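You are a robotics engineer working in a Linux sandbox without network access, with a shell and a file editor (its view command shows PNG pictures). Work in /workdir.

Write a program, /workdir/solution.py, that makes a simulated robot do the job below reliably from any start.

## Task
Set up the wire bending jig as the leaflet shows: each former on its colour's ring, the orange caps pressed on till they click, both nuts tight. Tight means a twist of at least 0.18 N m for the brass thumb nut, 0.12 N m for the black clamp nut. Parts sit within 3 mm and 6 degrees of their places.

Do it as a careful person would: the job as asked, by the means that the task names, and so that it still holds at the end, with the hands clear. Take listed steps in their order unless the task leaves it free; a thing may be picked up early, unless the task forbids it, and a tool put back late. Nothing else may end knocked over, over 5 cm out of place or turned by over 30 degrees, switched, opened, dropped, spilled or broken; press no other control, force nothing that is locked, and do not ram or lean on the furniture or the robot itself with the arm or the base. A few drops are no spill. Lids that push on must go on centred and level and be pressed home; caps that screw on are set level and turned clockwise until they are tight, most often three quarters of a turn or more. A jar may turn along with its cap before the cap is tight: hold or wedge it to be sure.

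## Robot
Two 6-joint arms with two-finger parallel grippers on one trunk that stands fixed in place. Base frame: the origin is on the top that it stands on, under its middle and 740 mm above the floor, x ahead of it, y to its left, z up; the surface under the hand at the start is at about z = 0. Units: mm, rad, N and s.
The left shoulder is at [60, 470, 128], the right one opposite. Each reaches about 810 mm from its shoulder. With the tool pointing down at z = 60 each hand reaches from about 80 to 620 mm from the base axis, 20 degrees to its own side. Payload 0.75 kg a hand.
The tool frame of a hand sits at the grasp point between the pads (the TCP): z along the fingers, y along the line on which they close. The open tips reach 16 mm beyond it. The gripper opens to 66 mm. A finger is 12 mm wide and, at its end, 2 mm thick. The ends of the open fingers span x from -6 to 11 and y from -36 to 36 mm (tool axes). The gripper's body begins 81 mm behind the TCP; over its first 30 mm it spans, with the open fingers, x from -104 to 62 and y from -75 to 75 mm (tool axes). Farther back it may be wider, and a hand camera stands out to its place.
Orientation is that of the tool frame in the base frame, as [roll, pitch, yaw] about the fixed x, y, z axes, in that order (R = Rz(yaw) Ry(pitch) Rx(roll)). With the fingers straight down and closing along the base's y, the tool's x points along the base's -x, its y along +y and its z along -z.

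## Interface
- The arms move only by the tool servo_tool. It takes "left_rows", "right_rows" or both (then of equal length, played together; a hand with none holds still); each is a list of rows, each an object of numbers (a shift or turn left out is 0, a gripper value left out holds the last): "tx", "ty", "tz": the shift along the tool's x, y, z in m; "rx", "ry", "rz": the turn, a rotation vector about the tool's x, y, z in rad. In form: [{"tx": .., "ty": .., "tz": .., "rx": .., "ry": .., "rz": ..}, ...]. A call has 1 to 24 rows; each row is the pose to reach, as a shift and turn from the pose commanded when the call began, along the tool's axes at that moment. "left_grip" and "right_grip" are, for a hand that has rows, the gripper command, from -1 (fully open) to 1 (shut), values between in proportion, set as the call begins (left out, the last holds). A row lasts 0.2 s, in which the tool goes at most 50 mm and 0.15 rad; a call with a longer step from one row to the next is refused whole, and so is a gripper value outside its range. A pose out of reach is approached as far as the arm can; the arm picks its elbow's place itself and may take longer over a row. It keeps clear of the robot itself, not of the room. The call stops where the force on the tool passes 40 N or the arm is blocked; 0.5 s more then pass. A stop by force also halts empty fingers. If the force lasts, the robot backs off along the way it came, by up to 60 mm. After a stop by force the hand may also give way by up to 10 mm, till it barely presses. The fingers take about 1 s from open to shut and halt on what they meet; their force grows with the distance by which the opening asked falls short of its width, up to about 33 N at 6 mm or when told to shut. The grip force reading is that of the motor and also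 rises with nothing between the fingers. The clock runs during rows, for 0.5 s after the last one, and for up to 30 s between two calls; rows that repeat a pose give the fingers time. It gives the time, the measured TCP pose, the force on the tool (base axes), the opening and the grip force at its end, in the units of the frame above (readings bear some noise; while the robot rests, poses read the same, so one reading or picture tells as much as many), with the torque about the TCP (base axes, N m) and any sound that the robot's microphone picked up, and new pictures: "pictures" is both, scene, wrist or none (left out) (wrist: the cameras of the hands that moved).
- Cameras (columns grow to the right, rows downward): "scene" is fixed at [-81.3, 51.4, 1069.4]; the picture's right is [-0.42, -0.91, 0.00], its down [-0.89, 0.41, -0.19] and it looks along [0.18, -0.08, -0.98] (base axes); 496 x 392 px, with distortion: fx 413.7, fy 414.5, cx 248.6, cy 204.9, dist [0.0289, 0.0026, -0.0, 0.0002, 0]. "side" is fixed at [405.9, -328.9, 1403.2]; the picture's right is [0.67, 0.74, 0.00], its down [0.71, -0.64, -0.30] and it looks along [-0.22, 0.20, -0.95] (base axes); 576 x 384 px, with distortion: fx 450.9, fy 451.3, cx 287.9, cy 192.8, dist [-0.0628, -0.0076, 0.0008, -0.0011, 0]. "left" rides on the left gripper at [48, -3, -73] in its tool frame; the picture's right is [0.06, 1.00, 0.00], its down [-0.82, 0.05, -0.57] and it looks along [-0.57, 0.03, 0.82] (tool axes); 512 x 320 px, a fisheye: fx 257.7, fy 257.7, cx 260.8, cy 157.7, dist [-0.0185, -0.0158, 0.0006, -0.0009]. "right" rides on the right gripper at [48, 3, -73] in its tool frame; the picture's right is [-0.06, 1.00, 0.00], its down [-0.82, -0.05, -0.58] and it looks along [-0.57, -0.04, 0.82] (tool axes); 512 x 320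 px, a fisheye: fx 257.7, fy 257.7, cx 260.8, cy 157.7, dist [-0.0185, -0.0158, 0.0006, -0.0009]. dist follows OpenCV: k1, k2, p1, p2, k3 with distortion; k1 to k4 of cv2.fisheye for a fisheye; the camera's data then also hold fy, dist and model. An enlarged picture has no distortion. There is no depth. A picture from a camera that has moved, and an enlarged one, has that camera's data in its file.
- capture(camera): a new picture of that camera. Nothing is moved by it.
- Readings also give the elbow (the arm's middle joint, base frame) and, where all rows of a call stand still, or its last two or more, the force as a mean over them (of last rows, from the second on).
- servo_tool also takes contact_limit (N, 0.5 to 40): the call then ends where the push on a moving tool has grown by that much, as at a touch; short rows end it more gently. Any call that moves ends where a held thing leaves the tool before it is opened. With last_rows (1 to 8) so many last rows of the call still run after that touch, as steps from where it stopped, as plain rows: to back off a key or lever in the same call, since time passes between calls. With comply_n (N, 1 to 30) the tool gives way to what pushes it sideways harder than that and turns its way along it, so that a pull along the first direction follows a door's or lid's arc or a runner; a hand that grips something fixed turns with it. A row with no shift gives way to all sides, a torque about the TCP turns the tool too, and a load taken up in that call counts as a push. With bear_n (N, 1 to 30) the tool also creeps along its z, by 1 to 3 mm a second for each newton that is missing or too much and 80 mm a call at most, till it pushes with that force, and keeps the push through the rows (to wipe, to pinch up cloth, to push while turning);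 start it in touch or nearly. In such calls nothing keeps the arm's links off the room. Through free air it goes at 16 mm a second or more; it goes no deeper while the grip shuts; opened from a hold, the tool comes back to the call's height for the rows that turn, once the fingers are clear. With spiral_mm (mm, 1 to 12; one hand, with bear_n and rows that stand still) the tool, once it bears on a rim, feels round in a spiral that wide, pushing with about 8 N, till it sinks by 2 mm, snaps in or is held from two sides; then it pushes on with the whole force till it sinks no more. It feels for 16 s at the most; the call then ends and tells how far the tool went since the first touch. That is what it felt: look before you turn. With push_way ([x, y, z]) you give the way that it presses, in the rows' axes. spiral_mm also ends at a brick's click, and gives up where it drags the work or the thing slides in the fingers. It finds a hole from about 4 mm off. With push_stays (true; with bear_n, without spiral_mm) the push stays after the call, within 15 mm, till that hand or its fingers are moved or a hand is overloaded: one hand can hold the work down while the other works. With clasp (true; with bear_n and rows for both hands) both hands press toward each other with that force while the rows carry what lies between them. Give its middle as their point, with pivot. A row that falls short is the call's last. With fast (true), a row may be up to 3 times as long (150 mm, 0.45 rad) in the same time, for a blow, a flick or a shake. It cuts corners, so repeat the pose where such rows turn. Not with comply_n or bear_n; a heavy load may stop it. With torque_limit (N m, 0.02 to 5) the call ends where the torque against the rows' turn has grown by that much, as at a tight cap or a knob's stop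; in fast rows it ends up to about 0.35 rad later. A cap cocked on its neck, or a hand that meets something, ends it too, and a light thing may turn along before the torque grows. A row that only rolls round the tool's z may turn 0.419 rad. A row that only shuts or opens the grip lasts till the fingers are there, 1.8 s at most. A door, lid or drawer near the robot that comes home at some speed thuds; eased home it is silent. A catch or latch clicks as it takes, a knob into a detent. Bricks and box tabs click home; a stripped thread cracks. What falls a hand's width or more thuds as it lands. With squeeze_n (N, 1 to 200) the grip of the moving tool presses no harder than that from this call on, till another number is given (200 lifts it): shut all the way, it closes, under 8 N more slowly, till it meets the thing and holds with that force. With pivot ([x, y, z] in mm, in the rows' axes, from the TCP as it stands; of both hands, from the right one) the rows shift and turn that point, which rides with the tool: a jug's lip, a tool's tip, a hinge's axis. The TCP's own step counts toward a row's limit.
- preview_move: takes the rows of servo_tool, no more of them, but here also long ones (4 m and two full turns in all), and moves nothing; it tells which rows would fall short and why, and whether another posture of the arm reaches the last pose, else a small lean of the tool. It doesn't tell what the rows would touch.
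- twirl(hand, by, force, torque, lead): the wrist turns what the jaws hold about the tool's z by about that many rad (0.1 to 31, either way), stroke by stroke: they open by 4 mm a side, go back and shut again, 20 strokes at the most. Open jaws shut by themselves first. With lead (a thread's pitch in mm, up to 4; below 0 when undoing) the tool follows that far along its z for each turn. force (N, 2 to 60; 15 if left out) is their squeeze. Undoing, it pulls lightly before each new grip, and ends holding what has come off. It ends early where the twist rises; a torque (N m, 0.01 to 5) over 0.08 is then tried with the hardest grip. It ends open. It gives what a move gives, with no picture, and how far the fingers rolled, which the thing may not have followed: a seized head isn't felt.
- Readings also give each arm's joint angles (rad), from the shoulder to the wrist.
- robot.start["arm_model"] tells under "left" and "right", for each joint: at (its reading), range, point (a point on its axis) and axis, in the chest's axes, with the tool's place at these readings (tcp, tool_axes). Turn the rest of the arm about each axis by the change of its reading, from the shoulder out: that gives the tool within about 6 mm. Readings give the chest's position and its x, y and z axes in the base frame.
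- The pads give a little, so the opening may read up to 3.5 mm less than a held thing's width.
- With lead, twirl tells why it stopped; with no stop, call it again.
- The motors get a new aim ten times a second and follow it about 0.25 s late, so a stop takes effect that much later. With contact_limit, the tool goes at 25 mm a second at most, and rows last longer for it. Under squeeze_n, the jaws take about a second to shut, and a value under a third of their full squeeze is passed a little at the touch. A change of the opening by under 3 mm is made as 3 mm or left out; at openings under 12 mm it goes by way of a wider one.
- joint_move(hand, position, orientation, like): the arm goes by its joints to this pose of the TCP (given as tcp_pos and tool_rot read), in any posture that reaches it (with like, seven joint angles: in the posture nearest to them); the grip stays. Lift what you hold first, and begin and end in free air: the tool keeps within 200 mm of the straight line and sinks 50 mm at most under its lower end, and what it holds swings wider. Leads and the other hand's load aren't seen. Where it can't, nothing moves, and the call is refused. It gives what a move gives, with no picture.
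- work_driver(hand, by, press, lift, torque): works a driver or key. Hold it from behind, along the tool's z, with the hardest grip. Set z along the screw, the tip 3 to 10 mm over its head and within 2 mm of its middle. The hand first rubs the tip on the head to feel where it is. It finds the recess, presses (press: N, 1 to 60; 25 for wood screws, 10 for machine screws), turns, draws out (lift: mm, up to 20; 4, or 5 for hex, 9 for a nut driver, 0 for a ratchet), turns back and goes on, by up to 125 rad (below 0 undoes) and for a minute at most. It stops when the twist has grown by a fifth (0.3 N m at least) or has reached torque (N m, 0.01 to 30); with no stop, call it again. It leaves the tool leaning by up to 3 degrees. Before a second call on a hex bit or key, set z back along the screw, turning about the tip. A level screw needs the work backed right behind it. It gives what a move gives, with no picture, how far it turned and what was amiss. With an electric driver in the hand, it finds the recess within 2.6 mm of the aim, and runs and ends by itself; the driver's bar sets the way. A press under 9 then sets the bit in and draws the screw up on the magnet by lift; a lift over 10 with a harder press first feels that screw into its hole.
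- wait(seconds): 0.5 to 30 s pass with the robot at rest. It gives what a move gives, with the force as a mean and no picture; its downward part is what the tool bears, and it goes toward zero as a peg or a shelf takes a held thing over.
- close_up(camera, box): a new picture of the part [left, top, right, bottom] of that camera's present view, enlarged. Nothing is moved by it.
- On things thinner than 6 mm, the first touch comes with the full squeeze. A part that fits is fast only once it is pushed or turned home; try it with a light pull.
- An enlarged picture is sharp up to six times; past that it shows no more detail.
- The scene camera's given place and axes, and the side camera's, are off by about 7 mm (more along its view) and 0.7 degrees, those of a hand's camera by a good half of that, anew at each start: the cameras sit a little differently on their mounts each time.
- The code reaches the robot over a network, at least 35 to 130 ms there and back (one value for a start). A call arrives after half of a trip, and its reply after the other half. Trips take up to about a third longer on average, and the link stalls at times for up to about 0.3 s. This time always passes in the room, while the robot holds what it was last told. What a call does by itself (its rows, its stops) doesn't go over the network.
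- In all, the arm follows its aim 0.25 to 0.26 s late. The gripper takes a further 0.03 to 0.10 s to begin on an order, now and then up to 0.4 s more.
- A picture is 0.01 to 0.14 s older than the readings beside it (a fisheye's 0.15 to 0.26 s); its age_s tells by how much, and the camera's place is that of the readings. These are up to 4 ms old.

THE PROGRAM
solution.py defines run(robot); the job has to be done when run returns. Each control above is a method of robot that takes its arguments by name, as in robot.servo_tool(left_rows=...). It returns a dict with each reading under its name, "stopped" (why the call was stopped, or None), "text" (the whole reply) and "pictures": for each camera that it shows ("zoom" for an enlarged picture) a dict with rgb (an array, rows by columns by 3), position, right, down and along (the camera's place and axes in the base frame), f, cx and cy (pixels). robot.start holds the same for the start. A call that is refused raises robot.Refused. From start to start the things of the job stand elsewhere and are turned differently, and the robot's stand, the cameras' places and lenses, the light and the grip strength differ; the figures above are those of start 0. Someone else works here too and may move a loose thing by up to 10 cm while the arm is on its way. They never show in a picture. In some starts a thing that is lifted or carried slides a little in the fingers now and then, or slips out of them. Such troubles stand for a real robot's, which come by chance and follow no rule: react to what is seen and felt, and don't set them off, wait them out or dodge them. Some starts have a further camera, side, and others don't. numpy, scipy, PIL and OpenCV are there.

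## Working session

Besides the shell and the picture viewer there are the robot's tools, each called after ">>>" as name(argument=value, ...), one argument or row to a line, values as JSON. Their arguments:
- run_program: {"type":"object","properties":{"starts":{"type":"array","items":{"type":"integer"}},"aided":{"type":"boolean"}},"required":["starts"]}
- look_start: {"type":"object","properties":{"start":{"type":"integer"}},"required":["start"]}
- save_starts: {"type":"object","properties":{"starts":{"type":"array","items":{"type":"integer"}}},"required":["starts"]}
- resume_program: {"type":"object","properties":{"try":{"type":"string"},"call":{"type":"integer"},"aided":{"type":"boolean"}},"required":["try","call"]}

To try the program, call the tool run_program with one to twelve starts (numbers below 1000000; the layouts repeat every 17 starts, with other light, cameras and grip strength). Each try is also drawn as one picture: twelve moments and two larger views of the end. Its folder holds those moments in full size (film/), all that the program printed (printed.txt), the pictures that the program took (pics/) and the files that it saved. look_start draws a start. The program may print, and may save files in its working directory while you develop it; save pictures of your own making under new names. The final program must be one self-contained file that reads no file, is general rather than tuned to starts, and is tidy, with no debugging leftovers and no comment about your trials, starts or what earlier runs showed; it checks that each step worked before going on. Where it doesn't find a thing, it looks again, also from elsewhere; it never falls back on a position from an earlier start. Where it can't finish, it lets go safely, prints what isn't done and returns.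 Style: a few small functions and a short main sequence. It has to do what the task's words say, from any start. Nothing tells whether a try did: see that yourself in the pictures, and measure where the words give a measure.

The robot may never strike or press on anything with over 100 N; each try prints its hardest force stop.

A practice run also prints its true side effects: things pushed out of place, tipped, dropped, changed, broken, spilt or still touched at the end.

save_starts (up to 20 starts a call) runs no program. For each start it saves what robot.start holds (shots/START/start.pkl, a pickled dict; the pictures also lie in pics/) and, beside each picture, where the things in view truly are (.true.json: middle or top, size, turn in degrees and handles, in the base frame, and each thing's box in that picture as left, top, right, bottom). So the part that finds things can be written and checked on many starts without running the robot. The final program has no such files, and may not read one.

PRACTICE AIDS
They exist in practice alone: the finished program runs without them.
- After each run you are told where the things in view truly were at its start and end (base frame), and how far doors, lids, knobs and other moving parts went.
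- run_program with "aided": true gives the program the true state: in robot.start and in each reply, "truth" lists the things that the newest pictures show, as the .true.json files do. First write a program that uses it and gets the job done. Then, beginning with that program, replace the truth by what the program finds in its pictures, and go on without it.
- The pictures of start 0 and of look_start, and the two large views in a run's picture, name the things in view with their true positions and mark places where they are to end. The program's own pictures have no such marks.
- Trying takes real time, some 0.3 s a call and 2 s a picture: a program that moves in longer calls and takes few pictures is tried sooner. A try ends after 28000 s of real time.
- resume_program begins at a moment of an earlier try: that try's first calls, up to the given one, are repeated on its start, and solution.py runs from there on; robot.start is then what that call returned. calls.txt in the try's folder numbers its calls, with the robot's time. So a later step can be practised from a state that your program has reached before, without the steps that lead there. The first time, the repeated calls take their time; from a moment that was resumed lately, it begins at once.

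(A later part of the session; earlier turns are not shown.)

>>> run_program(
  starts=[130,131,132,133,134,135,136,137,138,139,140,141],
)

```text
start 130: the program ran to its end; ended at 2068 s after 962 calls; force stops 0; side effects: none; picture: runs/031_start130/film.png
truly, at the start (base frame, mm): wire jig plate middle [230.0, -5.0, 35.0], turned -90.0 degrees; gold wire spool middle [265.0, 396.0, 25.0], turned -13.0 degrees; brown brake disc middle [320.0, 297.0, 15.0], turned -90.0 degrees; steel roller middle [378.0, 390.0, 7.0], turned -81.0 degrees; steel roller middle [371.0, 251.0, 12.0], turned 62.0 degrees; steel roller middle [349.0, 192.0, 7.0], turned -146.0 degrees; red former middle [320.0, -253.0, 20.0], turned -90.0 degrees; yellow former middle [270.0, -436.0, 10.0], turned -70.0 degrees; green former middle [378.0, -396.0, 10.0], turned -122.0 degrees; blue former middle [373.0, -291.0, 10.0], turned 28.0 degrees; purple former middle [345.0, -197.0, 10.0], turned 32.0 degrees; slotted wire guide middle [181.0, -447.0, 7.0], turned 0.0 degrees; brass thumb nut middle [371.0, 302.0, 10.0], turned -14.0 degrees; orange axle cap middle [210.0, 365.0, 18.0], turned -90.0 degrees; orange axle cap middle [164.0, 402.0, 9.0], turned -101.0 degrees; orange axle cap middle [210.0, 245.0, 18.0], turned -90.0 degrees
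truly, at the end (base frame, mm): wire jig plate middle [230.0, -5.0, 35.0], turned -90.0 degrees; gold wire spool middle [258.0, 125.0, 31.0], turned -46.0 degrees; brown brake disc middle [259.0, 125.0, 51.0], turned -101.0 degrees; steel roller middle [254.0, 4.0, 23.0], turned 114.0 degrees; steel roller middle [254.0, 53.0, 23.0], turned -78.0 degrees; steel roller middle [214.0, 29.0, 23.0], turned -48.0 degrees; red former middle [266.0, -67.0, 26.0], turned 146.0 degrees; yellow former middle [192.0, -87.0, 26.0], turned -163.0 degrees; green former middle [276.0, -131.0, 26.0], turned 2.0 degrees; blue former middle [228.0, -150.0, 26.0], turned -20.0 degrees; purple former middle [184.0, -33.0, 26.0], turned -49.0 degrees; slotted wire guide middle [190.0, 93.0, 32.0], turned -90.0 degrees; brass thumb nut middle [258.0, 125.0, 63.0], turned -100.0 degrees; orange axle cap middle [214.0, 29.0, 38.0], turned -94.0 degrees; orange axle cap middle [254.0, 53.0, 38.0], turned -119.0 degrees; orange axle cap middle [254.0, 3.0, 38.0], turned 119.0 degrees
Trying the orange axle cap again: the left arm was stopped in row 4 (left hand): the arm was blocked (hand on the robot's body); the commanded pose is now the measured one.
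The jig is set up.

start 131: the program ran to its end; ended at 1682 s after 829 calls; force stops 0; side effects: none; picture: runs/031_start131/film.png
truly, at the start (base frame, mm): wire jig plate middle [330.0, -5.0, 35.0], turned -90.0 degrees; gold wire spool middle [470.0, 397.0, 23.0], turned -36.0 degrees; brown brake disc middle [420.0, 297.0, 15.0], turned -90.0 degrees; steel roller middle [397.0, 398.0, 17.0], turned -143.0 degrees; steel roller middle [421.0, 220.0, 17.0], turned 9.0 degrees; steel roller middle [362.0, 245.0, 17.0], turned -90.0 degrees; red former middle [259.0, -430.0, 10.0], turned 137.0 degrees; yellow former middle [361.0, -434.0, 10.0], turned 108.0 degrees; green former middle [412.0, -271.0, 20.0], turned 0.0 degrees; blue former middle [358.0, -250.0, 20.0], turned -90.0 degrees; purple former middle [470.0, -261.0, 10.0], turned -37.0 degrees; slotted wire guide middle [310.0, -280.0, 26.0], turned 0.0 degrees; brass thumb nut middle [471.0, 195.0, 8.0], turned -152.0 degrees; orange axle cap middle [311.0, 429.0, 8.0], turned 148.0 degrees; orange axle cap middle [478.0, 320.0, 8.0], turned 52.0 degrees; orange axle cap middle [260.0, 423.0, 8.0], turned -180.0 degrees
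truly, at the end (base frame, mm): wire jig plate middle [330.0, -5.0, 35.0], turned -90.0 degrees; gold wire spool middle [358.0, 125.0, 31.0], turned -132.0 degrees; brown brake disc middle [358.0, 125.0, 51.0], turned 103.0 degrees; steel roller middle [314.0, 29.0, 23.0], turned 18.0 degrees; steel roller middle [354.0, 3.0, 23.0], turned 155.0 degrees; steel roller middle [354.0, 53.0, 23.0], turned 80.0 degrees; red former middle [366.0, -68.0, 26.0], turned 41.0 degrees; yellow former middle [292.0, -87.0, 26.0], turned 0.0 degrees; green former middle [376.0, -131.0, 26.0], turned -69.0 degrees; blue former middle [328.0, -151.0, 26.0], turned -140.0 degrees; purple former middle [284.0, -33.0, 26.0], turned -67.0 degrees; slotted wire guide middle [290.0, 93.0, 32.0], turned -90.0 degrees; brass thumb nut middle [358.0, 125.0, 63.0], turned 113.0 degrees; orange axle cap middle [314.0, 29.0, 38.0], turned -26.0 degrees; orange axle cap middle [354.0, 53.0, 38.0], turned 61.0 degrees; orange axle cap middle [354.0, 3.0, 38.0], turned 71.0 degrees
Trying the orange axle cap again: it is no longer where it was.
The jig is set up.

start 132: the program ran to its end; ended at 1590 s after 780 calls; force stops 0; side effects: none; picture: runs/031_start132/film.png
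truly, at the start (base frame, mm): wire jig plate middle [280.0, -105.0, 35.0], turned -90.0 degrees; gold wire spool middle [426.0, 309.0, 21.0], turned 158.0 degrees; brown brake disc middle [418.0, 195.0, 12.0], turned 163.0 degrees; steel roller middle [333.0, 289.0, 17.0], turned -24.0 degrees; steel roller middle [390.0, 248.0, 17.0], turned -166.0 degrees; steel roller middle [312.0, 145.0, 17.0], turned -90.0 degrees; red former middle [430.0, -298.0, 10.0], turned 138.0 degrees; yellow former middle [366.0, -460.0, 20.0], turned -178.0 degrees; green former middle [421.0, -486.0, 16.0], turned -75.0 degrees; blue former middle [423.0, -426.0, 15.0], turned -100.0 degrees; purple former middle [359.0, -410.0, 20.0], turned 179.0 degrees; slotted wire guide middle [305.0, -533.0, 16.0], turned 122.0 degrees; brass thumb nut middle [269.0, 327.0, 8.0], turned 89.0 degrees; orange axle cap middle [212.0, 300.0, 8.0], turned -108.0 degrees; orange axle cap middle [375.0, 123.0, 18.0], turned -84.0 degrees; orange axle cap middle [435.0, 116.0, 8.0], turned -63.0 degrees
truly, at the end (base frame, mm): wire jig plate middle [280.0, -105.0, 35.0], turned -90.0 degrees; gold wire spool middle [308.0, 25.0, 31.0], turned 171.0 degrees; brown brake disc middle [308.0, 25.0, 51.0], turned -158.0 degrees; steel roller middle [304.0, -97.0, 23.0], turned -158.0 degrees; steel roller middle [264.0, -71.0, 23.0], turned -107.0 degrees; steel roller middle [304.0, -47.0, 23.0], turned -9.0 degrees; red former middle [316.0, -167.0, 26.0], turned 158.0 degrees; yellow former middle [243.0, -187.0, 26.0], turned -136.0 degrees; green former middle [327.0, -231.0, 26.0], turned -52.0 degrees; blue former middle [278.0, -251.0, 26.0], turned -27.0 degrees; purple former middle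 [234.0, -133.0, 26.0], turned -154.0 degrees; slotted wire guide middle [240.0, -6.0, 32.0], turned 90.0 degrees; brass thumb nut middle [308.0, 25.0, 63.0], turned -174.0 degrees; orange axle cap middle [264.0, -71.0, 38.0], turned -27.0 degrees; orange axle cap middle [304.0, -47.0, 38.0], turned -23.0 degrees; orange axle cap middle [304.0, -97.0, 38.0], turned 74.0 degrees
The jig is set up.

start 133: the program ran to its end; ended at 1533 s after 745 calls; force stops 0; side effects: none; picture: runs/031_start133/film.png
truly, at the start (base frame, mm): wire jig plate middle [230.0, -5.0, 35.0], turned -90.0 degrees; gold wire spool middle [326.0, 398.0, 25.0], turned 61.0 degrees; brown brake disc middle [350.0, 290.0, 15.0], turned 153.0 degrees; steel roller middle [264.0, 375.0, 17.0], turned 99.0 degrees; steel roller middle [371.0, 211.0, 12.0], turned -49.0 degrees; steel roller middle [262.0, 245.0, 17.0], turned -90.0 degrees; red former middle [346.0, -228.0, 20.0], turned 32.0 degrees; yellow former middle [349.0, -317.0, 20.0], turned -81.0 degrees; green former middle [371.0, -417.0, 16.0], turned 80.0 degrees; blue former middle [320.0, -370.0, 20.0], turned -108.0 degrees; purple former middle [260.0, -310.0, 20.0], turned -90.0 degrees; slotted wire guide middle [210.0, -280.0, 26.0], turned 0.0 degrees; brass thumb nut middle [320.0, 237.0, 18.0], turned -90.0 degrees; orange axle cap middle [210.0, 365.0, 18.0], turned -90.0 degrees; orange axle cap middle [203.0, 425.0, 8.0], turned 51.0 degrees; orange axle cap middle [210.0, 245.0, 18.0], turned -90.0 degrees
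truly, at the end (base frame, mm): wire jig plate middle [230.0, -5.0, 35.0], turned -90.0 degrees; gold wire spool middle [258.0, 125.0, 31.0], turned 36.0 degrees; brown brake disc middle [258.0, 124.0, 51.0], turned 134.0 degrees; steel roller middle [254.0, 3.0, 23.0], turned -89.0 degrees; steel roller middle [254.0, 53.0, 23.0], turned 175.0 degrees; steel roller middle [214.0, 29.0, 23.0], turned -78.0 degrees; red former middle [266.0, -66.0, 26.0], turned -23.0 degrees; yellow former middle [192.0, -87.0, 26.0], turned -51.0 degrees; green former middle [276.0, -131.0, 26.0], turned -172.0 degrees; blue former middle [228.0, -151.0, 26.0], turned -64.0 degrees; purple former middle [183.0, -33.0, 26.0], turned -132.0 degrees; slotted wire guide middle [190.0, 93.0, 32.0], turned -90.0 degrees; brass thumb nut middle [258.0, 125.0, 63.0], turned -129.0 degrees; orange axle cap middle [254.0, 3.0, 38.0], turned 87.0 degrees; orange axle cap middle [214.0, 29.0, 38.0], turned 146.0 degrees; orange axle cap middle [254.0, 53.0, 38.0], turned 132.0 degrees
The jig is set up.

start 134: the program ran to its end; ended at 1668 s after 814 calls; force stops 0; side effects: none; picture: runs/031_start134/film.png
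truly, at the start (base frame, mm): wire jig plate middle [330.0, -5.0, 35.0], turned -90.0 degrees; gold wire spool middle [448.0, 415.0, 23.0], turned 147.0 degrees; brown brake disc middle [432.0, 267.0, 15.0], turned 80.0 degrees; steel roller middle [350.0, 364.0, 17.0], turned -86.0 degrees; steel roller middle [263.0, 408.0, 12.0], turned -135.0 degrees; steel roller middle [359.0, 245.0, 17.0], turned -86.0 degrees; red former middle [469.0, -328.0, 17.0], turned 100.0 degrees; yellow former middle [415.0, -436.0, 10.0], turned 154.0 degrees; green former middle [479.0, -417.0, 10.0], turned 162.0 degrees; blue former middle [273.0, -432.0, 10.0], turned 94.0 degrees; purple former middle [404.0, -317.0, 20.0], turned -49.0 degrees; slotted wire guide middle [450.0, -271.0, 26.0], turned -136.0 degrees; brass thumb nut middle [469.0, 213.0, 12.0], turned -19.0 degrees; orange axle cap middle [298.0, 360.0, 18.0], turned -86.0 degrees; orange axle cap middle [307.0, 397.0, 18.0], turned 10.0 degrees; orange axle cap middle [346.0, 403.0, 18.0], turned -80.0 degrees
truly, at the end (base frame, mm): wire jig plate middle [330.0, -5.0, 35.0], turned -90.0 degrees; gold wire spool middle [358.0, 126.0, 31.0], turned 101.0 degrees; brown brake disc middle [358.0, 125.0, 51.0], turned -95.0 degrees; steel roller middle [314.0, 28.0, 23.0], turned 56.0 degrees; steel roller middle [354.0, 3.0, 23.0], turned 97.0 degrees; steel roller middle [355.0, 53.0, 23.0], turned 87.0 degrees; red former middle [366.0, -67.0, 26.0], turned -180.0 degrees; yellow former middle [292.0, -87.0, 26.0], turned -135.0 degrees; green former middle [376.0, -131.0, 26.0], turned 179.0 degrees; blue former middle [328.0, -151.0, 26.0], turned 15.0 degrees; purple former middle [284.0, -33.0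, 26.0], turned 156.0 degrees; slotted wire guide middle [290.0, 93.0, 32.0], turned -90.0 degrees; brass thumb nut middle [358.0, 125.0, 63.0], turned 10.0 degrees; orange axle cap middle [354.0, 3.0, 38.0], turned 59.0 degrees; orange axle cap middle [314.0, 29.0, 38.0], turned 160.0 degrees; orange axle cap middle [354.0, 53.0, 38.0], turned 69.0 degrees
The jig is set up.

start 135: the program ran to its end; ended at 1671 s after 817 calls; force stops 0; side effects: none; picture: runs/031_start135/film.png
truly, at the start (base frame, mm): wire jig plate middle [330.0, -5.0, 35.0], turned -90.0 degrees; gold wire spool middle [417.0, 411.0, 23.0], turned 100.0 degrees; brown brake disc middle [415.0, 293.0, 15.0], turned -87.0 degrees; steel roller middle [467.0, 231.0, 13.0], turned -87.0 degrees; steel roller middle [356.0, 298.0, 17.0], turned -87.0 degrees; steel roller middle [452.0, 184.0, 7.0], turned 53.0 degrees; red former middle [453.0, -203.0, 17.0], turned 101.0 degrees; yellow former middle [326.0, -427.0, 16.0], turned -140.0 degrees; green former middle [392.0, -423.0, 17.0], turned -91.0 degrees; blue former middle [478.0, -411.0, 10.0], turned -15.0 degrees; purple former middle [268.0, -420.0, 10.0], turned 173.0 degrees; slotted wire guide middle [310.0, -280.0, 26.0], turned 0.0 degrees; brass thumb nut middle [274.0, 377.0, 18.0], turned -22.0 degrees; orange axle cap middle [311.0, 429.0, 8.0], turned -158.0 degrees; orange axle cap middle [480.0, 281.0, 8.0], turned 83.0 degrees; orange axle cap middle [479.0, 342.0, 8.0], turned -95.0 degrees
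truly, at the end (base frame, mm): wire jig plate middle [330.0, -5.0, 35.0], turned -90.0 degrees; gold wire spool middle [358.0, 125.0, 31.0], turned 19.0 degrees; brown brake disc middle [358.0, 126.0, 51.0], turned 101.0 degrees; steel roller middle [354.0, 53.0, 23.0], turned -90.0 degrees; steel roller middle [354.0, 4.0, 23.0], turned 60.0 degrees; steel roller middle [314.0, 29.0, 23.0], turned -21.0 degrees; red former middle [366.0, -67.0, 26.0], turned 119.0 degrees; yellow former middle [292.0, -86.0, 26.0], turned 161.0 degrees; green former middle [376.0, -131.0, 26.0], turned 179.0 degrees; blue former middle [329.0, -151.0, 26.0], turned 35.0 degrees; purple former middle [284.0, -33.0, 26.0], turned 122.0 degrees; slotted wire guide middle [290.0, 93.0, 32.0], turned -90.0 degrees; brass thumb nut middle [358.0, 125.0, 63.0], turned 144.0 degrees; orange axle cap middle [314.0, 29.0, 38.0], turned 133.0 degrees; orange axle cap middle [354.0, 3.0, 38.0], turned -156.0 degrees; orange axle cap middle [354.0, 53.0, 38.0], turned 87.0 degrees
Trying the orange axle cap again: it was not seen in the fingers.
The jig is set up.

start 136: the program ran to its end; ended at 1497 s after 717 calls; force stops 0; side effects: none; picture: runs/031_start136/film.png
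truly, at the start (base frame, mm): wire jig plate middle [230.0, -5.0, 35.0], turned -90.0 degrees; gold wire spool middle [370.0, 380.0, 22.0], turned -62.0 degrees; brown brake disc middle [296.0, 397.0, 15.0], turned -146.0 degrees; steel roller middle [234.0, 417.0, 12.0], turned 124.0 degrees; steel roller middle [167.0, 393.0, 7.0], turned 76.0 degrees; steel roller middle [262.0, 245.0, 17.0], turned -90.0 degrees; red former middle [347.0, -225.0, 20.0], turned 59.0 degrees; yellow former middle [381.0, -357.0, 10.0], turned 42.0 degrees; green former middle [341.0, -288.0, 20.0], turned -15.0 degrees; blue former middle [217.0, -427.0, 15.0], turned -29.0 degrees; purple former middle [321.0, -338.0, 20.0], turned -136.0 degrees; slotted wire guide middle [209.0, -282.0, 26.0], turned 2.0 degrees; brass thumb nut middle [376.0, 249.0, 8.0], turned 53.0 degrees; orange axle cap middle [376.0, 191.0, 8.0], turned 57.0 degrees; orange axle cap middle [316.0, 207.0, 18.0], turned -76.0 degrees; orange axle cap middle [210.0, 245.0, 18.0], turned -90.0 degrees
truly, at the end (base frame, mm): wire jig plate middle [230.0, -5.0, 35.0], turned -90.0 degrees; gold wire spool middle [259.0, 125.0, 31.0], turned -104.0 degrees; brown brake disc middle [258.0, 125.0, 51.0], turned -144.0 degrees; steel roller middle [214.0, 30.0, 23.0], turned -163.0 degrees; steel roller middle [254.0, 3.0, 23.0], turned 134.0 degrees; steel roller middle [254.0, 53.0, 23.0], turned 148.0 degrees; red former middle [266.0, -67.0, 26.0], turned -15.0 degrees; yellow former middle [192.0, -86.0, 26.0], turned 118.0 degrees; green former middle [276.0, -131.0, 26.0], turned 9.0 degrees; blue former middle [228.0, -151.0, 26.0], turned -36.0 degrees; purple former middle [184.0, -33.0,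 26.0], turned 170.0 degrees; slotted wire guide middle [190.0, 93.0, 32.0], turned -90.0 degrees; brass thumb nut middle [258.0, 125.0, 63.0], turned -157.0 degrees; orange axle cap middle [254.0, 53.0, 38.0], turned 97.0 degrees; orange axle cap middle [254.0, 3.0, 38.0], turned 128.0 degrees; orange axle cap middle [214.0, 29.0, 38.0], turned -35.0 degrees
The jig is set up.

start 137: the program ran to its end; ended at 1809 s after 886 calls; force stops 0; side effects: none; picture: runs/031_start137/film.png
truly, at the start (base frame, mm): wire jig plate middle [230.0, -55.0, 35.0], turned -90.0 degrees; gold wire spool middle [318.0, 313.0, 25.0], turned -90.0 degrees; brown brake disc middle [320.0, 247.0, 15.0], turned -90.0 degrees; steel roller middle [263.0, 376.0, 7.0], turned 81.0 degrees; steel roller middle [170.0, 321.0, 12.0], turned 4.0 degrees; steel roller middle [262.0, 195.0, 17.0], turned -90.0 degrees; red former middle [360.0, -303.0, 17.0], turned -91.0 degrees; yellow former middle [315.0, -366.0, 20.0], turned -87.0 degrees; green former middle [336.0, -468.0, 16.0], turned -144.0 degrees; blue former middle [247.0, -297.0, 20.0], turned -87.0 degrees; purple former middle [379.0, -429.0, 10.0], turned -176.0 degrees; slotted wire guide middle [237.0, -485.0, 16.0], turned -16.0 degrees; brass thumb nut middle [320.0, 187.0, 18.0], turned -90.0 degrees; orange axle cap middle [331.0, 372.0, 8.0], turned 53.0 degrees; orange axle cap middle [376.0, 202.0, 9.0], turned -85.0 degrees; orange axle cap middle [219.0, 333.0, 18.0], turned -51.0 degrees
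truly, at the end (base frame, mm): wire jig plate middle [230.0, -55.0, 35.0], turned -90.0 degrees; gold wire spool middle [259.0, 75.0, 31.0], turned 32.0 degrees; brown brake disc middle [258.0, 74.0, 51.0], turned 46.0 degrees; steel roller middle [254.0, -47.0, 23.0], turned -143.0 degrees; steel roller middle [254.0, 3.0, 23.0], turned 105.0 degrees; steel roller middle [214.0, -22.0, 23.0], turned 58.0 degrees; red former middle [266.0, -117.0, 26.0], turned 124.0 degrees; yellow former middle [192.0, -136.0, 26.0], turned -44.0 degrees; green former middle [276.0, -181.0, 26.0], turned -121.0 degrees; blue former middle [228.0, -201.0, 26.0], turned -76.0 degrees; purple former middle [184.0, -82.0, 26.0], turned -109.0 degrees; slotted wire guide middle [190.0, 43.0, 32.0], turned -90.0 degrees; brass thumb nut middle [258.0, 75.0, 63.0], turned -102.0 degrees; orange axle cap middle [254.0, -47.0, 38.0], turned -177.0 degrees; orange axle cap middle [254.0, 3.0, 38.0], turned -95.0 degrees; orange axle cap middle [214.0, -21.0, 38.0], turned 60.0 degrees
Trying the orange axle cap again: it was not seen in the fingers.
The jig is set up.

start 138: the program ran to its end; ended at 1757 s after 866 calls; force stops 0; side effects: none; picture: runs/031_start138/film.png
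truly, at the start (base frame, mm): wire jig plate middle [330.0, -5.0, 35.0], turned -90.0 degrees; gold wire spool middle [479.0, 426.0, 15.0], turned 92.0 degrees; brown brake disc middle [275.0, 426.0, 5.0], turned -88.0 degrees; steel roller middle [321.0, 427.0, 7.0], turned 64.0 degrees; steel roller middle [424.0, 360.0, 17.0], turned -63.0 degrees; steel roller middle [456.0, 237.0, 17.0], turned -174.0 degrees; red former middle [420.0, -253.0, 20.0], turned -90.0 degrees; yellow former middle [422.0, -323.0, 20.0], turned -90.0 degrees; green former middle [448.0, -402.0, 20.0], turned -161.0 degrees; blue former middle [365.0, -411.0, 20.0], turned 1.0 degrees; purple former middle [487.0, -357.0, 9.0], turned 94.0 degrees; slotted wire guide middle [310.0, -280.0, 26.0], turned 0.0 degrees; brass thumb nut middle [481.0, 301.0, 8.0], turned 25.0 degrees; orange axle cap middle [412.0, 416.0, 8.0], turned 47.0 degrees; orange axle cap middle [417.0, 242.0, 18.0], turned 163.0 degrees; orange axle cap middle [371.0, 423.0, 8.0], turned -25.0 degrees
truly, at the end (base frame, mm): wire jig plate middle [330.0, -5.0, 35.0], turned -90.0 degrees; gold wire spool middle [358.0, 125.0, 31.0], turned -77.0 degrees; brown brake disc middle [358.0, 125.0, 51.0], turned -171.0 degrees; steel roller middle [354.0, 3.0, 23.0], turned -24.0 degrees; steel roller middle [354.0, 53.0, 23.0], turned 147.0 degrees; steel roller middle [314.0, 28.0, 23.0], turned 164.0 degrees; red former middle [366.0, -67.0, 26.0], turned 97.0 degrees; yellow former middle [292.0, -87.0, 26.0], turned -84.0 degrees; green former middle [376.0, -131.0, 26.0], turned -2.0 degrees; blue former middle [328.0, -151.0, 26.0], turned 13.0 degrees; purple former middle [284.0, -32.0, 26.0], turned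 -94.0 degrees; slotted wire guide middle [290.0, 93.0, 32.0], turned -90.0 degrees; brass thumb nut middle [358.0, 125.0, 63.0], turned -117.0 degrees; orange axle cap middle [354.0, 3.0, 38.0], turned -33.0 degrees; orange axle cap middle [354.0, 53.0, 38.0], turned -13.0 degrees; orange axle cap middle [314.0, 29.0, 38.0], turned -93.0 degrees
Trying the steel roller again: the fingers missed it.
The jig is set up.

start 139: the program ran to its end; ended at 1669 s after 804 calls; force stops 0; side effects: none; picture: runs/031_start139/film.png
truly, at the start (base frame, mm): wire jig plate middle [280.0, -105.0, 35.0], turned -90.0 degrees; gold wire spool middle [368.0, 263.0, 25.0], turned -90.0 degrees; brown brake disc middle [224.0, 315.0, 11.0], turned -130.0 degrees; steel roller middle [293.0, 326.0, 7.0], turned -62.0 degrees; steel roller middle [387.0, 325.0, 7.0], turned 65.0 degrees; steel roller middle [312.0, 145.0, 17.0], turned -90.0 degrees; red former middle [370.0, -353.0, 20.0], turned -90.0 degrees; yellow former middle [245.0, -537.0, 10.0], turned 108.0 degrees; green former middle [341.0, -527.0, 16.0], turned 10.0 degrees; blue former middle [429.0, -329.0, 10.0], turned -107.0 degrees; purple former middle [357.0, -439.0, 20.0], turned 59.0 degrees; slotted wire guide middle [260.0, -380.0, 26.0], turned 0.0 degrees; brass thumb nut middle [431.0, 259.0, 8.0], turned 177.0 degrees; orange axle cap middle [260.0, 265.0, 18.0], turned -90.0 degrees; orange axle cap middle [407.0, 208.0, 18.0], turned -129.0 degrees; orange axle cap middle [431.0, 149.0, 8.0], turned 175.0 degrees
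truly, at the end (base frame, mm): wire jig plate middle [280.0, -105.0, 35.0], turned -90.0 degrees; gold wire spool middle [308.0, 25.0, 31.0], turned 7.0 degrees; brown brake disc middle [308.0, 26.0, 51.0], turned -21.0 degrees; steel roller middle [304.0, -96.0, 23.0], turned 139.0 degrees; steel roller middle [264.0, -71.0, 23.0], turned -71.0 degrees; steel roller middle [304.0, -47.0, 23.0], turned 2.0 degrees; red former middle [316.0, -166.0, 26.0], turned -82.0 degrees; yellow former middle [242.0, -187.0, 26.0], turned -124.0 degrees; green former middle [326.0, -231.0, 26.0], turned 85.0 degrees; blue former middle [278.0, -251.0, 26.0], turned -69.0 degrees; purple former middle [234.0, -133.0, 26.0], turned 93.0 degrees; slotted wire guide middle [240.0, -7.0, 32.0], turned 90.0 degrees; brass thumb nut middle [308.0, 25.0, 63.0], turned 54.0 degrees; orange axle cap middle [264.0, -71.0, 38.0], turned -9.0 degrees; orange axle cap middle [304.0, -97.0, 38.0], turned -78.0 degrees; orange axle cap middle [304.0, -47.0, 38.0], turned 99.0 degrees
Trying the brass thumb nut again: the left arm was stopped in row 6 (left hand): the held thing left the tool; the commanded pose is now the measured one.
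Trying the brass thumb nut again: it is no longer where it was.
The jig is set up.

start 140: the program ran to its end; ended at 1975 s after 931 calls; force stops 0; side effects: none; picture: runs/031_start140/film.png
truly, at the start (base frame, mm): wire jig plate middle [280.0, -5.0, 35.0], turned -90.0 degrees; gold wire spool middle [398.0, 423.0, 21.0], turned 74.0 degrees; brown brake disc middle [370.0, 297.0, 15.0], turned -90.0 degrees; steel roller middle [214.0, 411.0, 7.0], turned -97.0 degrees; steel roller middle [313.0, 381.0, 17.0], turned 91.0 degrees; steel roller middle [312.0, 245.0, 17.0], turned -90.0 degrees; red former middle [428.0, -284.0, 16.0], turned -5.0 degrees; yellow former middle [372.0, -323.0, 20.0], turned -90.0 degrees; green former middle [418.0, -392.0, 17.0], turned 127.0 degrees; blue former middle [308.0, -250.0, 20.0], turned -90.0 degrees; purple former middle [367.0, -431.0, 10.0], turned 114.0 degrees; slotted wire guide middle [372.0, -180.0, 7.0], turned 82.0 degrees; brass thumb nut middle [370.0, 237.0, 18.0], turned -90.0 degrees; orange axle cap middle [217.0, 371.0, 8.0], turned -113.0 degrees; orange axle cap middle [260.0, 305.0, 18.0], turned -90.0 degrees; orange axle cap middle [434.0, 304.0, 8.0], turned -67.0 degrees
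truly, at the end (base frame, mm): wire jig plate middle [280.0, -5.0, 35.0], turned -90.0 degrees; gold wire spool middle [308.0, 125.0, 31.0], turned -120.0 degrees; brown brake disc middle [308.0, 125.0, 51.0], turned -114.0 degrees; steel roller middle [304.0, 3.0, 23.0], turned -3.0 degrees; steel roller middle [263.0, 29.0, 23.0], turned -175.0 degrees; steel roller middle [304.0, 53.0, 23.0], turned 49.0 degrees; red former middle [316.0, -67.0, 26.0], turned -32.0 degrees; yellow former middle [242.0, -86.0, 26.0], turned -52.0 degrees; green former middle [326.0, -131.0, 26.0], turned -161.0 degrees; blue former middle [278.0, -151.0, 26.0], turned -71.0 degrees; purple former middle [234.0, -33.0, 26.0], turned 21.0 degrees; slotted wire guide middle [239.0, 93.0, 32.0], turned 90.0 degrees; brass thumb nut middle [308.0, 125.0, 63.0], turned -114.0 degrees; orange axle cap middle [264.0, 29.0, 38.0], turned -92.0 degrees; orange axle cap middle [304.0, 53.0, 38.0], turned 33.0 degrees; orange axle cap middle [304.0, 3.0, 38.0], turned 14.0 degrees
Trying the slotted wire guide again: it has swung round in the fingers.
Trying the slotted wire guide again: it has swung round in the fingers.
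The jig is set up.

start 141: the program ran to its end; ended at 1598 s after 782 calls; force stops 0; side effects: none; picture: runs/031_start141/film.png
truly, at the start (base frame, mm): wire jig plate middle [230.0, -5.0, 35.0], turned -90.0 degrees; gold wire spool middle [373.0, 392.0, 22.0], turned 89.0 degrees; brown brake disc middle [320.0, 297.0, 15.0], turned -90.0 degrees; steel roller middle [207.0, 415.0, 13.0], turned 89.0 degrees; steel roller middle [262.0, 305.0, 17.0], turned -90.0 degrees; steel roller middle [265.0, 400.0, 17.0], turned 90.0 degrees; red former middle [372.0, -235.0, 17.0], turned -116.0 degrees; yellow former middle [322.0, -323.0, 20.0], turned -90.0 degrees; green former middle [373.0, -437.0, 10.0], turned 21.0 degrees; blue former middle [258.0, -250.0, 20.0], turned -90.0 degrees; purple former middle [382.0, -359.0, 9.0], turned 95.0 degrees; slotted wire guide middle [370.0, -308.0, 16.0], turned 6.0 degrees; brass thumb nut middle [381.0, 243.0, 8.0], turned -169.0 degrees; orange axle cap middle [210.0, 365.0, 18.0], turned -90.0 degrees; orange axle cap middle [320.0, 188.0, 9.0], turned -4.0 degrees; orange axle cap middle [210.0, 245.0, 18.0], turned -90.0 degrees
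truly, at the end (base frame, mm): wire jig plate middle [230.0, -5.0, 35.0], turned -90.0 degrees; gold wire spool middle [258.0, 125.0, 31.0], turned 0.0 degrees; brown brake disc middle [258.0, 124.0, 51.0], turned -112.0 degrees; steel roller middle [254.0, 52.0, 23.0], turned 173.0 degrees; steel roller middle [214.0, 28.0, 23.0], turned -35.0 degrees; steel roller middle [254.0, 3.0, 23.0], turned -88.0 degrees; red former middle [266.0, -67.0, 26.0], turned 64.0 degrees; yellow former middle [192.0, -88.0, 26.0], turned -85.0 degrees; green former middle [276.0, -132.0, 26.0], turned 49.0 degrees; blue former middle [228.0, -151.0, 26.0], turned -93.0 degrees; purple former middle [184.0, -33.0, 26.0], turned -170.0 degrees; slotted wire guide middle [190.0, 93.0, 32.0], turned -90.0 degrees; brass thumb nut middle [258.0, 125.0, 63.0], turned -114.0 degrees; orange axle cap middle [254.0, 53.0, 38.0], turned -78.0 degrees; orange axle cap middle [214.0, 29.0, 38.0], turned 17.0 degrees; orange axle cap middle [254.0, 3.0, 38.0], turned 2.0 degrees
The jig is set up.
```

```bash
cd /workdir && ls runs/031_start130 runs/031_start130/film && ls runs/031_start130/pics | tail -8 && python -c "
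from PIL import Image
print(Image.open('runs/031_start130/film.png').size)
import glob
for f in sorted(glob.glob('runs/031_start130/film/*.png')): print(f, Image.open(f).size)
"; cat dev/tw.py; tail -3 runs/031_start130/calls.txt | cut -c1-400
```

```text
runs/031_start130:
calls.txt
film
film.png
pics
printed.txt
solution.py

runs/031_start130/film:
00_0s.png
01_53s.png
02_109s.png
03_184s.png
04_304s.png
05_486s.png
06_681s.png
07_901s.png
08_1109s.png
09_1364s.png
10_1681s.png
11_2068s.png
914_zoom.json
914_zoom.png
919_zoom.json
919_zoom.png
922_zoom.json
922_zoom.png
923_left.json
923_left.png
(1280, 1000)
runs/031_start130/film/00_0s.png (640, 400)
runs/031_start130/film/01_53s.png (640, 400)
runs/031_start130/film/02_109s.png (640, 400)
runs/031_start130/film/03_184s.png (640, 400)
runs/031_start130/film/04_304s.png (640, 400)
runs/031_start130/film/05_486s.png (640, 400)
runs/031_start130/film/06_681s.png (640, 400)
runs/031_start130/film/07_901s.png (640, 400)
runs/031_start130/film/08_1109s.png (640, 400)
runs/031_start130/film/09_1364s.png (640, 400)
runs/031_start130/film/10_1681s.png (640, 400)
runs/031_start130/film/11_2068s.png (640, 400)
import sys,re,glob
for d in sorted(glob.glob(f'/workdir/runs/{sys.argv[1]}*')):
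    L=open(d+'/dev.txt').read().split('\n'); s=''; cur=[]
    for l in L:
        m=re.search(r'roll 0.07 (\S+) (\S+) M (\S+) (\S+)',l)
        if m: cur.append([float(x) for x in m.groups()])
        if '===== brass' in l: s+=' BRASS '
        m=re.search(r'stroke (\S+) (\S+) (\S+)',l)
        if m:
            if cur: s+='[%s h%.1f idle%s M %s] '%(m[1][0],float(m[2]),m[3][1:],' '.join('%d'%(100*x[2]) for x in cur))
            cur=[]
    print(d[-3:],s)
960 2064.4 s servo_tool
961 2064.5 s close_up
962 2068.3 s servo_tool
```

View /workdir/runs/031_start130/film.png

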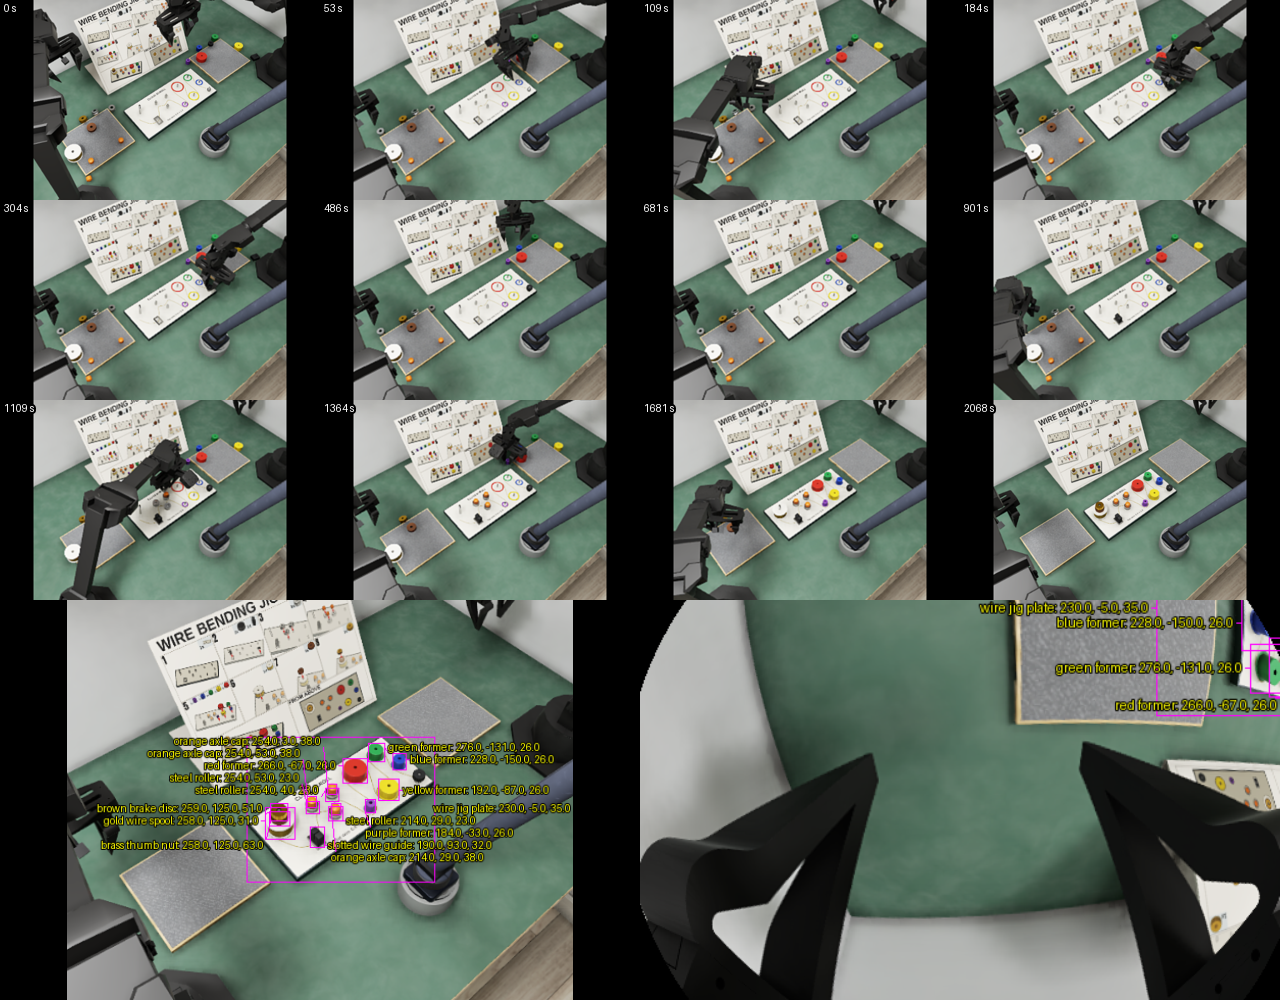

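```bash
cd /workdir && cat > dev/ends.py <<'E'
import sys,glob,re,os
from PIL import Image, ImageDraw
ds=sorted(glob.glob(f'/workdir/runs/{sys.argv[1]}*'))
W=Image.new('RGB',(4*400,((len(ds)+3)//4)*300))
for i,d in enumerate(ds):
    im=Image.open(sorted(glob.glob(d+'/film/*.png'))[-1]).convert('RGB')
    c=im.crop((110,40,510,340))
    ImageDraw.Draw(c).text((3,3),d[-3:],fill=(255,0,255))
    W.paste(c,((i%4)*400,(i//4)*300))
W.save('/workdir/dev/v.png')
E
python dev/ends.py 031; ls runs/031_start130/pics | wc -l; ls runs/031_start130/pics | grep png | sort -n | tail -12; grep -n "def run" -A60 solution.py | head -120
```

```text
482
890_zoom.png
893_zoom.png
896_zoom.png
897_left.png
906_zoom.png
908_zoom.png
910_zoom.png
914_zoom.png
919_zoom.png
922_zoom.png
923_left.png
1027_zoom.png
1574:def run(robot):
1575-    bench = Bench([Arm(robot, "left"), Arm(robot, "right")])
1576-    steps = [(kind, seat) for kind in KINDS for seat in kind.seats]
1577-    try:
1578-        get_to_know(bench)
1579-        survey_mat(bench, RIGHT)
1580-        survey_mat(bench, LEFT)
1581-        while steps:
1582-            fit_part(bench, *steps[0])
1583-            steps.pop(0)
1584-        print("The jig is set up.")
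1585-    except Setback as setback:
1586-        print(f"Stopped: {setback}. Not fitted:", ", ".join(kind.name for kind, _ in steps))
1587-    for arm in bench.arms:
1588-        with suppress(Setback):
1589-            park(bench, arm)
```

View /workdir/dev/v.png

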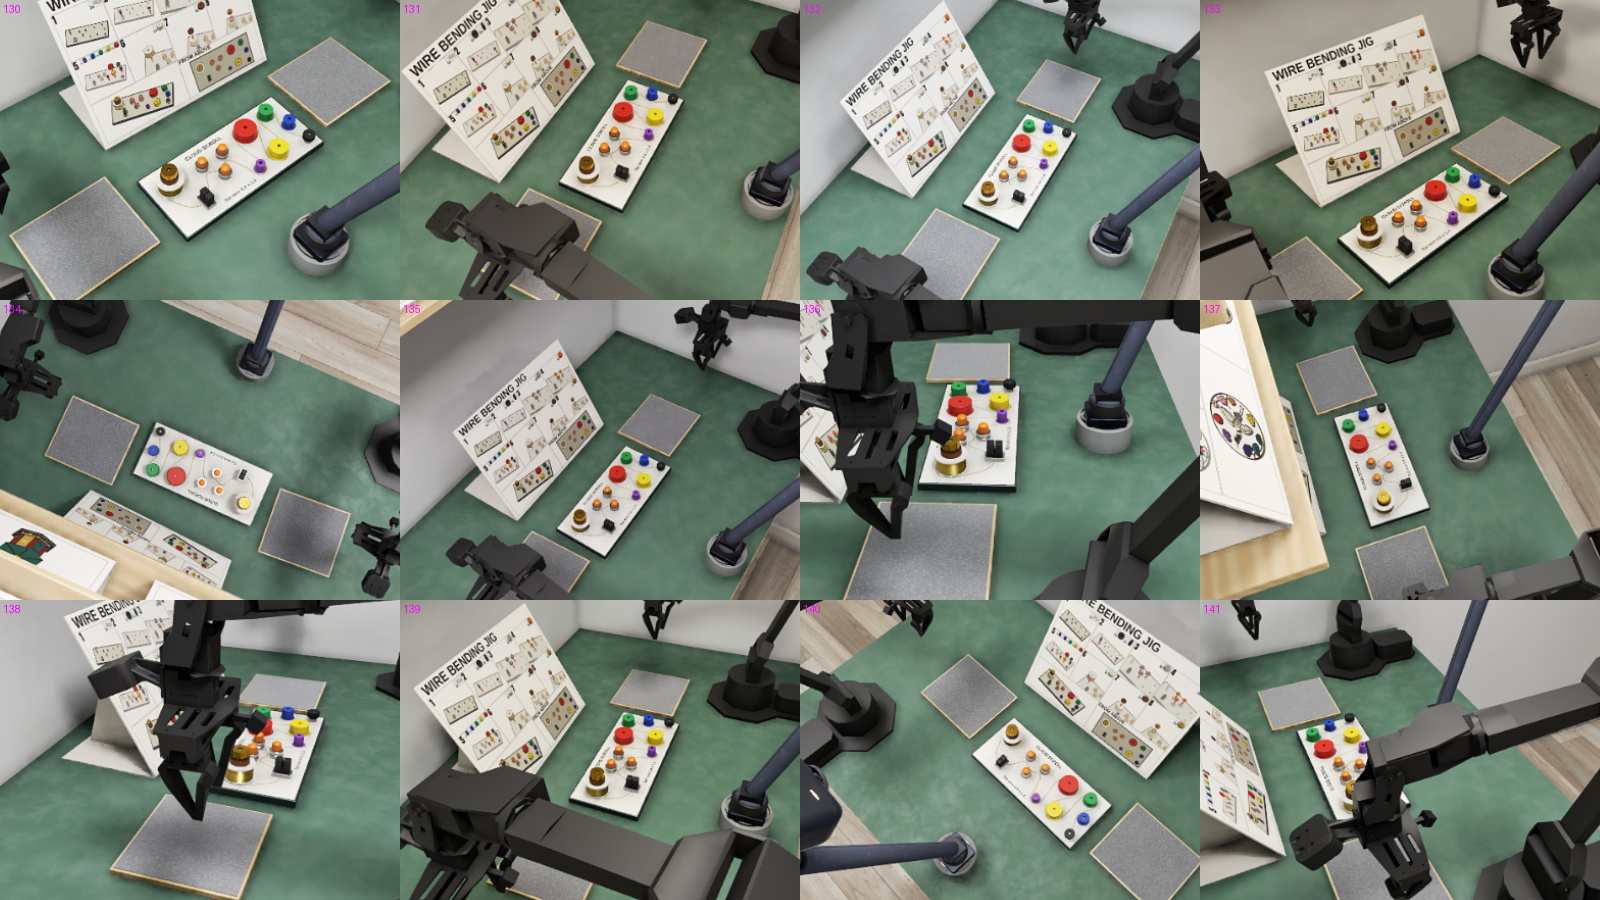

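```bash
cd /workdir && cp solution.py dev/solution_031.py && grep -v "servo_tool$\|close_up$\|capture$" runs/031_start130/calls.txt | cut -c1-250 | head -30; for d in runs/031*; do echo $d $(grep -ci "crack\|thud" $d/calls.txt) $(grep -ci "click" $d/calls.txt); done; wc -l src/*.py; cat src/a_base.py
```

```text
90 144.2 s preview_move
331 760.4 s preview_move
350 810.2 s preview_move
371 852.9 s preview_move
399 904.4 s preview_move
434 965.8 s preview_move
464 1017.0 s preview_move
493 1068.8 s preview_move
523 1120.9 s preview_move
559 1207.7 s preview_move
578 1251.4 s preview_move
599 1291.9 s preview_move
633 1353.0 s preview_move
668 1415.5 s preview_move
699 1467.7 s preview_move
729 1518.1 s preview_move
758 1567.5 s preview_move
787 1618.9 s preview_move
825 1684.2 s preview_move
849 1722.1 s preview_move
runs/031_start130 0 0
runs/031_start131 0 0
runs/031_start132 0 0
runs/031_start133 0 0
runs/031_start134 0 0
runs/031_start135 0 0
runs/031_start136 0 0
runs/031_start137 0 0
runs/031_start138 0 0
runs/031_start139 0 0
runs/031_start140 0 0
runs/031_start141 0 0
  116 src/a_base.py
  232 src/b_sight.py
  251 src/c_parts.py
  230 src/d_arm.py
  240 src/e_plan.py
   80 src/f_start.py
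  149 src/g_find.py
  302 src/h_job.py
 1600 total
"""Sets up the wire bending jig in the leaflet's order.

Lengths are in mm and angles in rad. Poses are 4 x 4 matrices in the bench frame, whose origin lies
on the table under the middle of the jig plate. Each arm learns where its hand and camera truly are
from its views of the plate; parts are found by fitting their shapes to the hand cameras' pictures.
"""
import re
from contextlib import suppress
from dataclasses import dataclass, field
from functools import cached_property, lru_cache
from itertools import product

import cv2
import numpy as np
from numpy.linalg import inv, norm
from scipy import ndimage
from scipy.interpolate import CubicSpline
from scipy.linalg import block_diag
from scipy.spatial.transform import Rotation

# ---------------------------------------------------------------- geometry

X, Y, Z = np.eye(3)
LEFT, RIGHT = 1, -1


class Setback(Exception):
    """A step did not work and has to be tried anew."""


def unit(v):
    return v / np.maximum(norm(v, axis=-1, keepdims=True), 1e-9)


def dot(a, b):
    return (a * b).sum(-1)


def angle(a, b):
    return np.arccos(np.clip(dot(unit(a), unit(b)), -1, 1))


def heading(a):
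    return np.stack([np.cos(a), np.sin(a), np.zeros_like(a)], -1)


def frame(origin=(0, 0, 0), axes=np.eye(3)):
    origin = np.asarray(origin, float)
    pose = np.zeros(np.broadcast_shapes(origin.shape[:-1], axes.shape[:-2]) + (4, 4))
    pose[..., :3, :3], pose[..., :3, 3], pose[..., 3, 3] = axes, origin, 1
    return pose


def turn(vector):
    """The pose that turns by a rotation vector."""
    vector = np.array(vector, float)
    return frame(axes=Rotation.from_rotvec(vector.reshape(-1, 3)).as_matrix().reshape(vector.shape + (3,)))


def to_pose(step):
    """The pose for six numbers: a shift and a rotation vector."""
    return frame(step[..., :3]) @ turn(step[..., 3:])


def to_step(pose):
    vector = Rotation.from_matrix(pose[..., :3, :3].reshape(-1, 3, 3)).as_rotvec()
    return np.concatenate([pose[..., :3, 3], vector.reshape(pose.shape[:-2] + (3,))], -1)


def rotate(pose, vectors):
    return vectors @ np.swapaxes(pose[..., :3, :3], -1, -2)


def apply(pose, points):
    return rotate(pose, points) + (pose[..., None, :3, 3] if pose.ndim > 2 else pose[:3, 3])


def spin(angles, axis=Z):
    return turn(np.multiply.outer(angles, axis))


def circle(count):
    return np.arange(count) * 2 * np.pi / count


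def downward(place, yaw, pitch=0.0, roll=0.0):
    """A tool pose with the fingers down and the camera looking ahead along the yaw."""
    return frame(place) @ spin(yaw) @ spin(np.pi + pitch, Y) @ spin(roll, X)


def robust_step(slopes, misses, scales, prior, pull, weights=1.0):
    """Solves slopes @ step = misses despite outliers; the prior draws the step toward pull."""
    step = np.zeros((slopes.shape[-1], 1))
    for scale in scales:
        trust = weights / (1 + (((slopes @ step)[..., 0] - misses) / scale) ** 2) ** 2
        weighted = np.swapaxes(slopes * trust[..., None], -1, -2)
        information = weighted @ slopes
        step = np.linalg.solve(information + prior, weighted @ misses[..., None] + prior @ pull[..., None])
    return step[..., 0], information


# ---------------------------------------------------------------- the jig and its parts

SHEET, MAT_HEIGHT = 15.0, 10.0
MAT_HALF = np.array([90.0, 100.0])
SHEET_HALF = np.array([75.3, 170.3])
RINGS = {"red": (36, -62, 23.2), "green": (46, -126, 15.7), "blue": (-2, -146, 12.7),
         "yellow": (-38, -82, 19.2), "purple": (-46, -28, 9.7)}
AXLES = [(24, 8), (-16, 33), (24, 58)]
SPINDLE, STUD, SOCKET = (28, 130), (-56, -148), (-40, 98)
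PRINTED_WIRE = [[(6.5, 149.1), (-9.8, 141.2), (-25.4, 132.1), (-33.4, 123.2), (-38.7, 112.4)],
                [(-25.9, 82), (-16.4, 74.6), (-0.8, 66), (4.3, 62.6), (8, 57.8), (7.7, 52.2), (1.9, 40.9),
                 (0.1, 35.2), (0.8, 29.7), (6.3, 18.1), (8.3, 12.6), (7.5, 7.2), (2.8, 2.9), (-8.7, -2.5),
                 (-31, -10.3)]]
```

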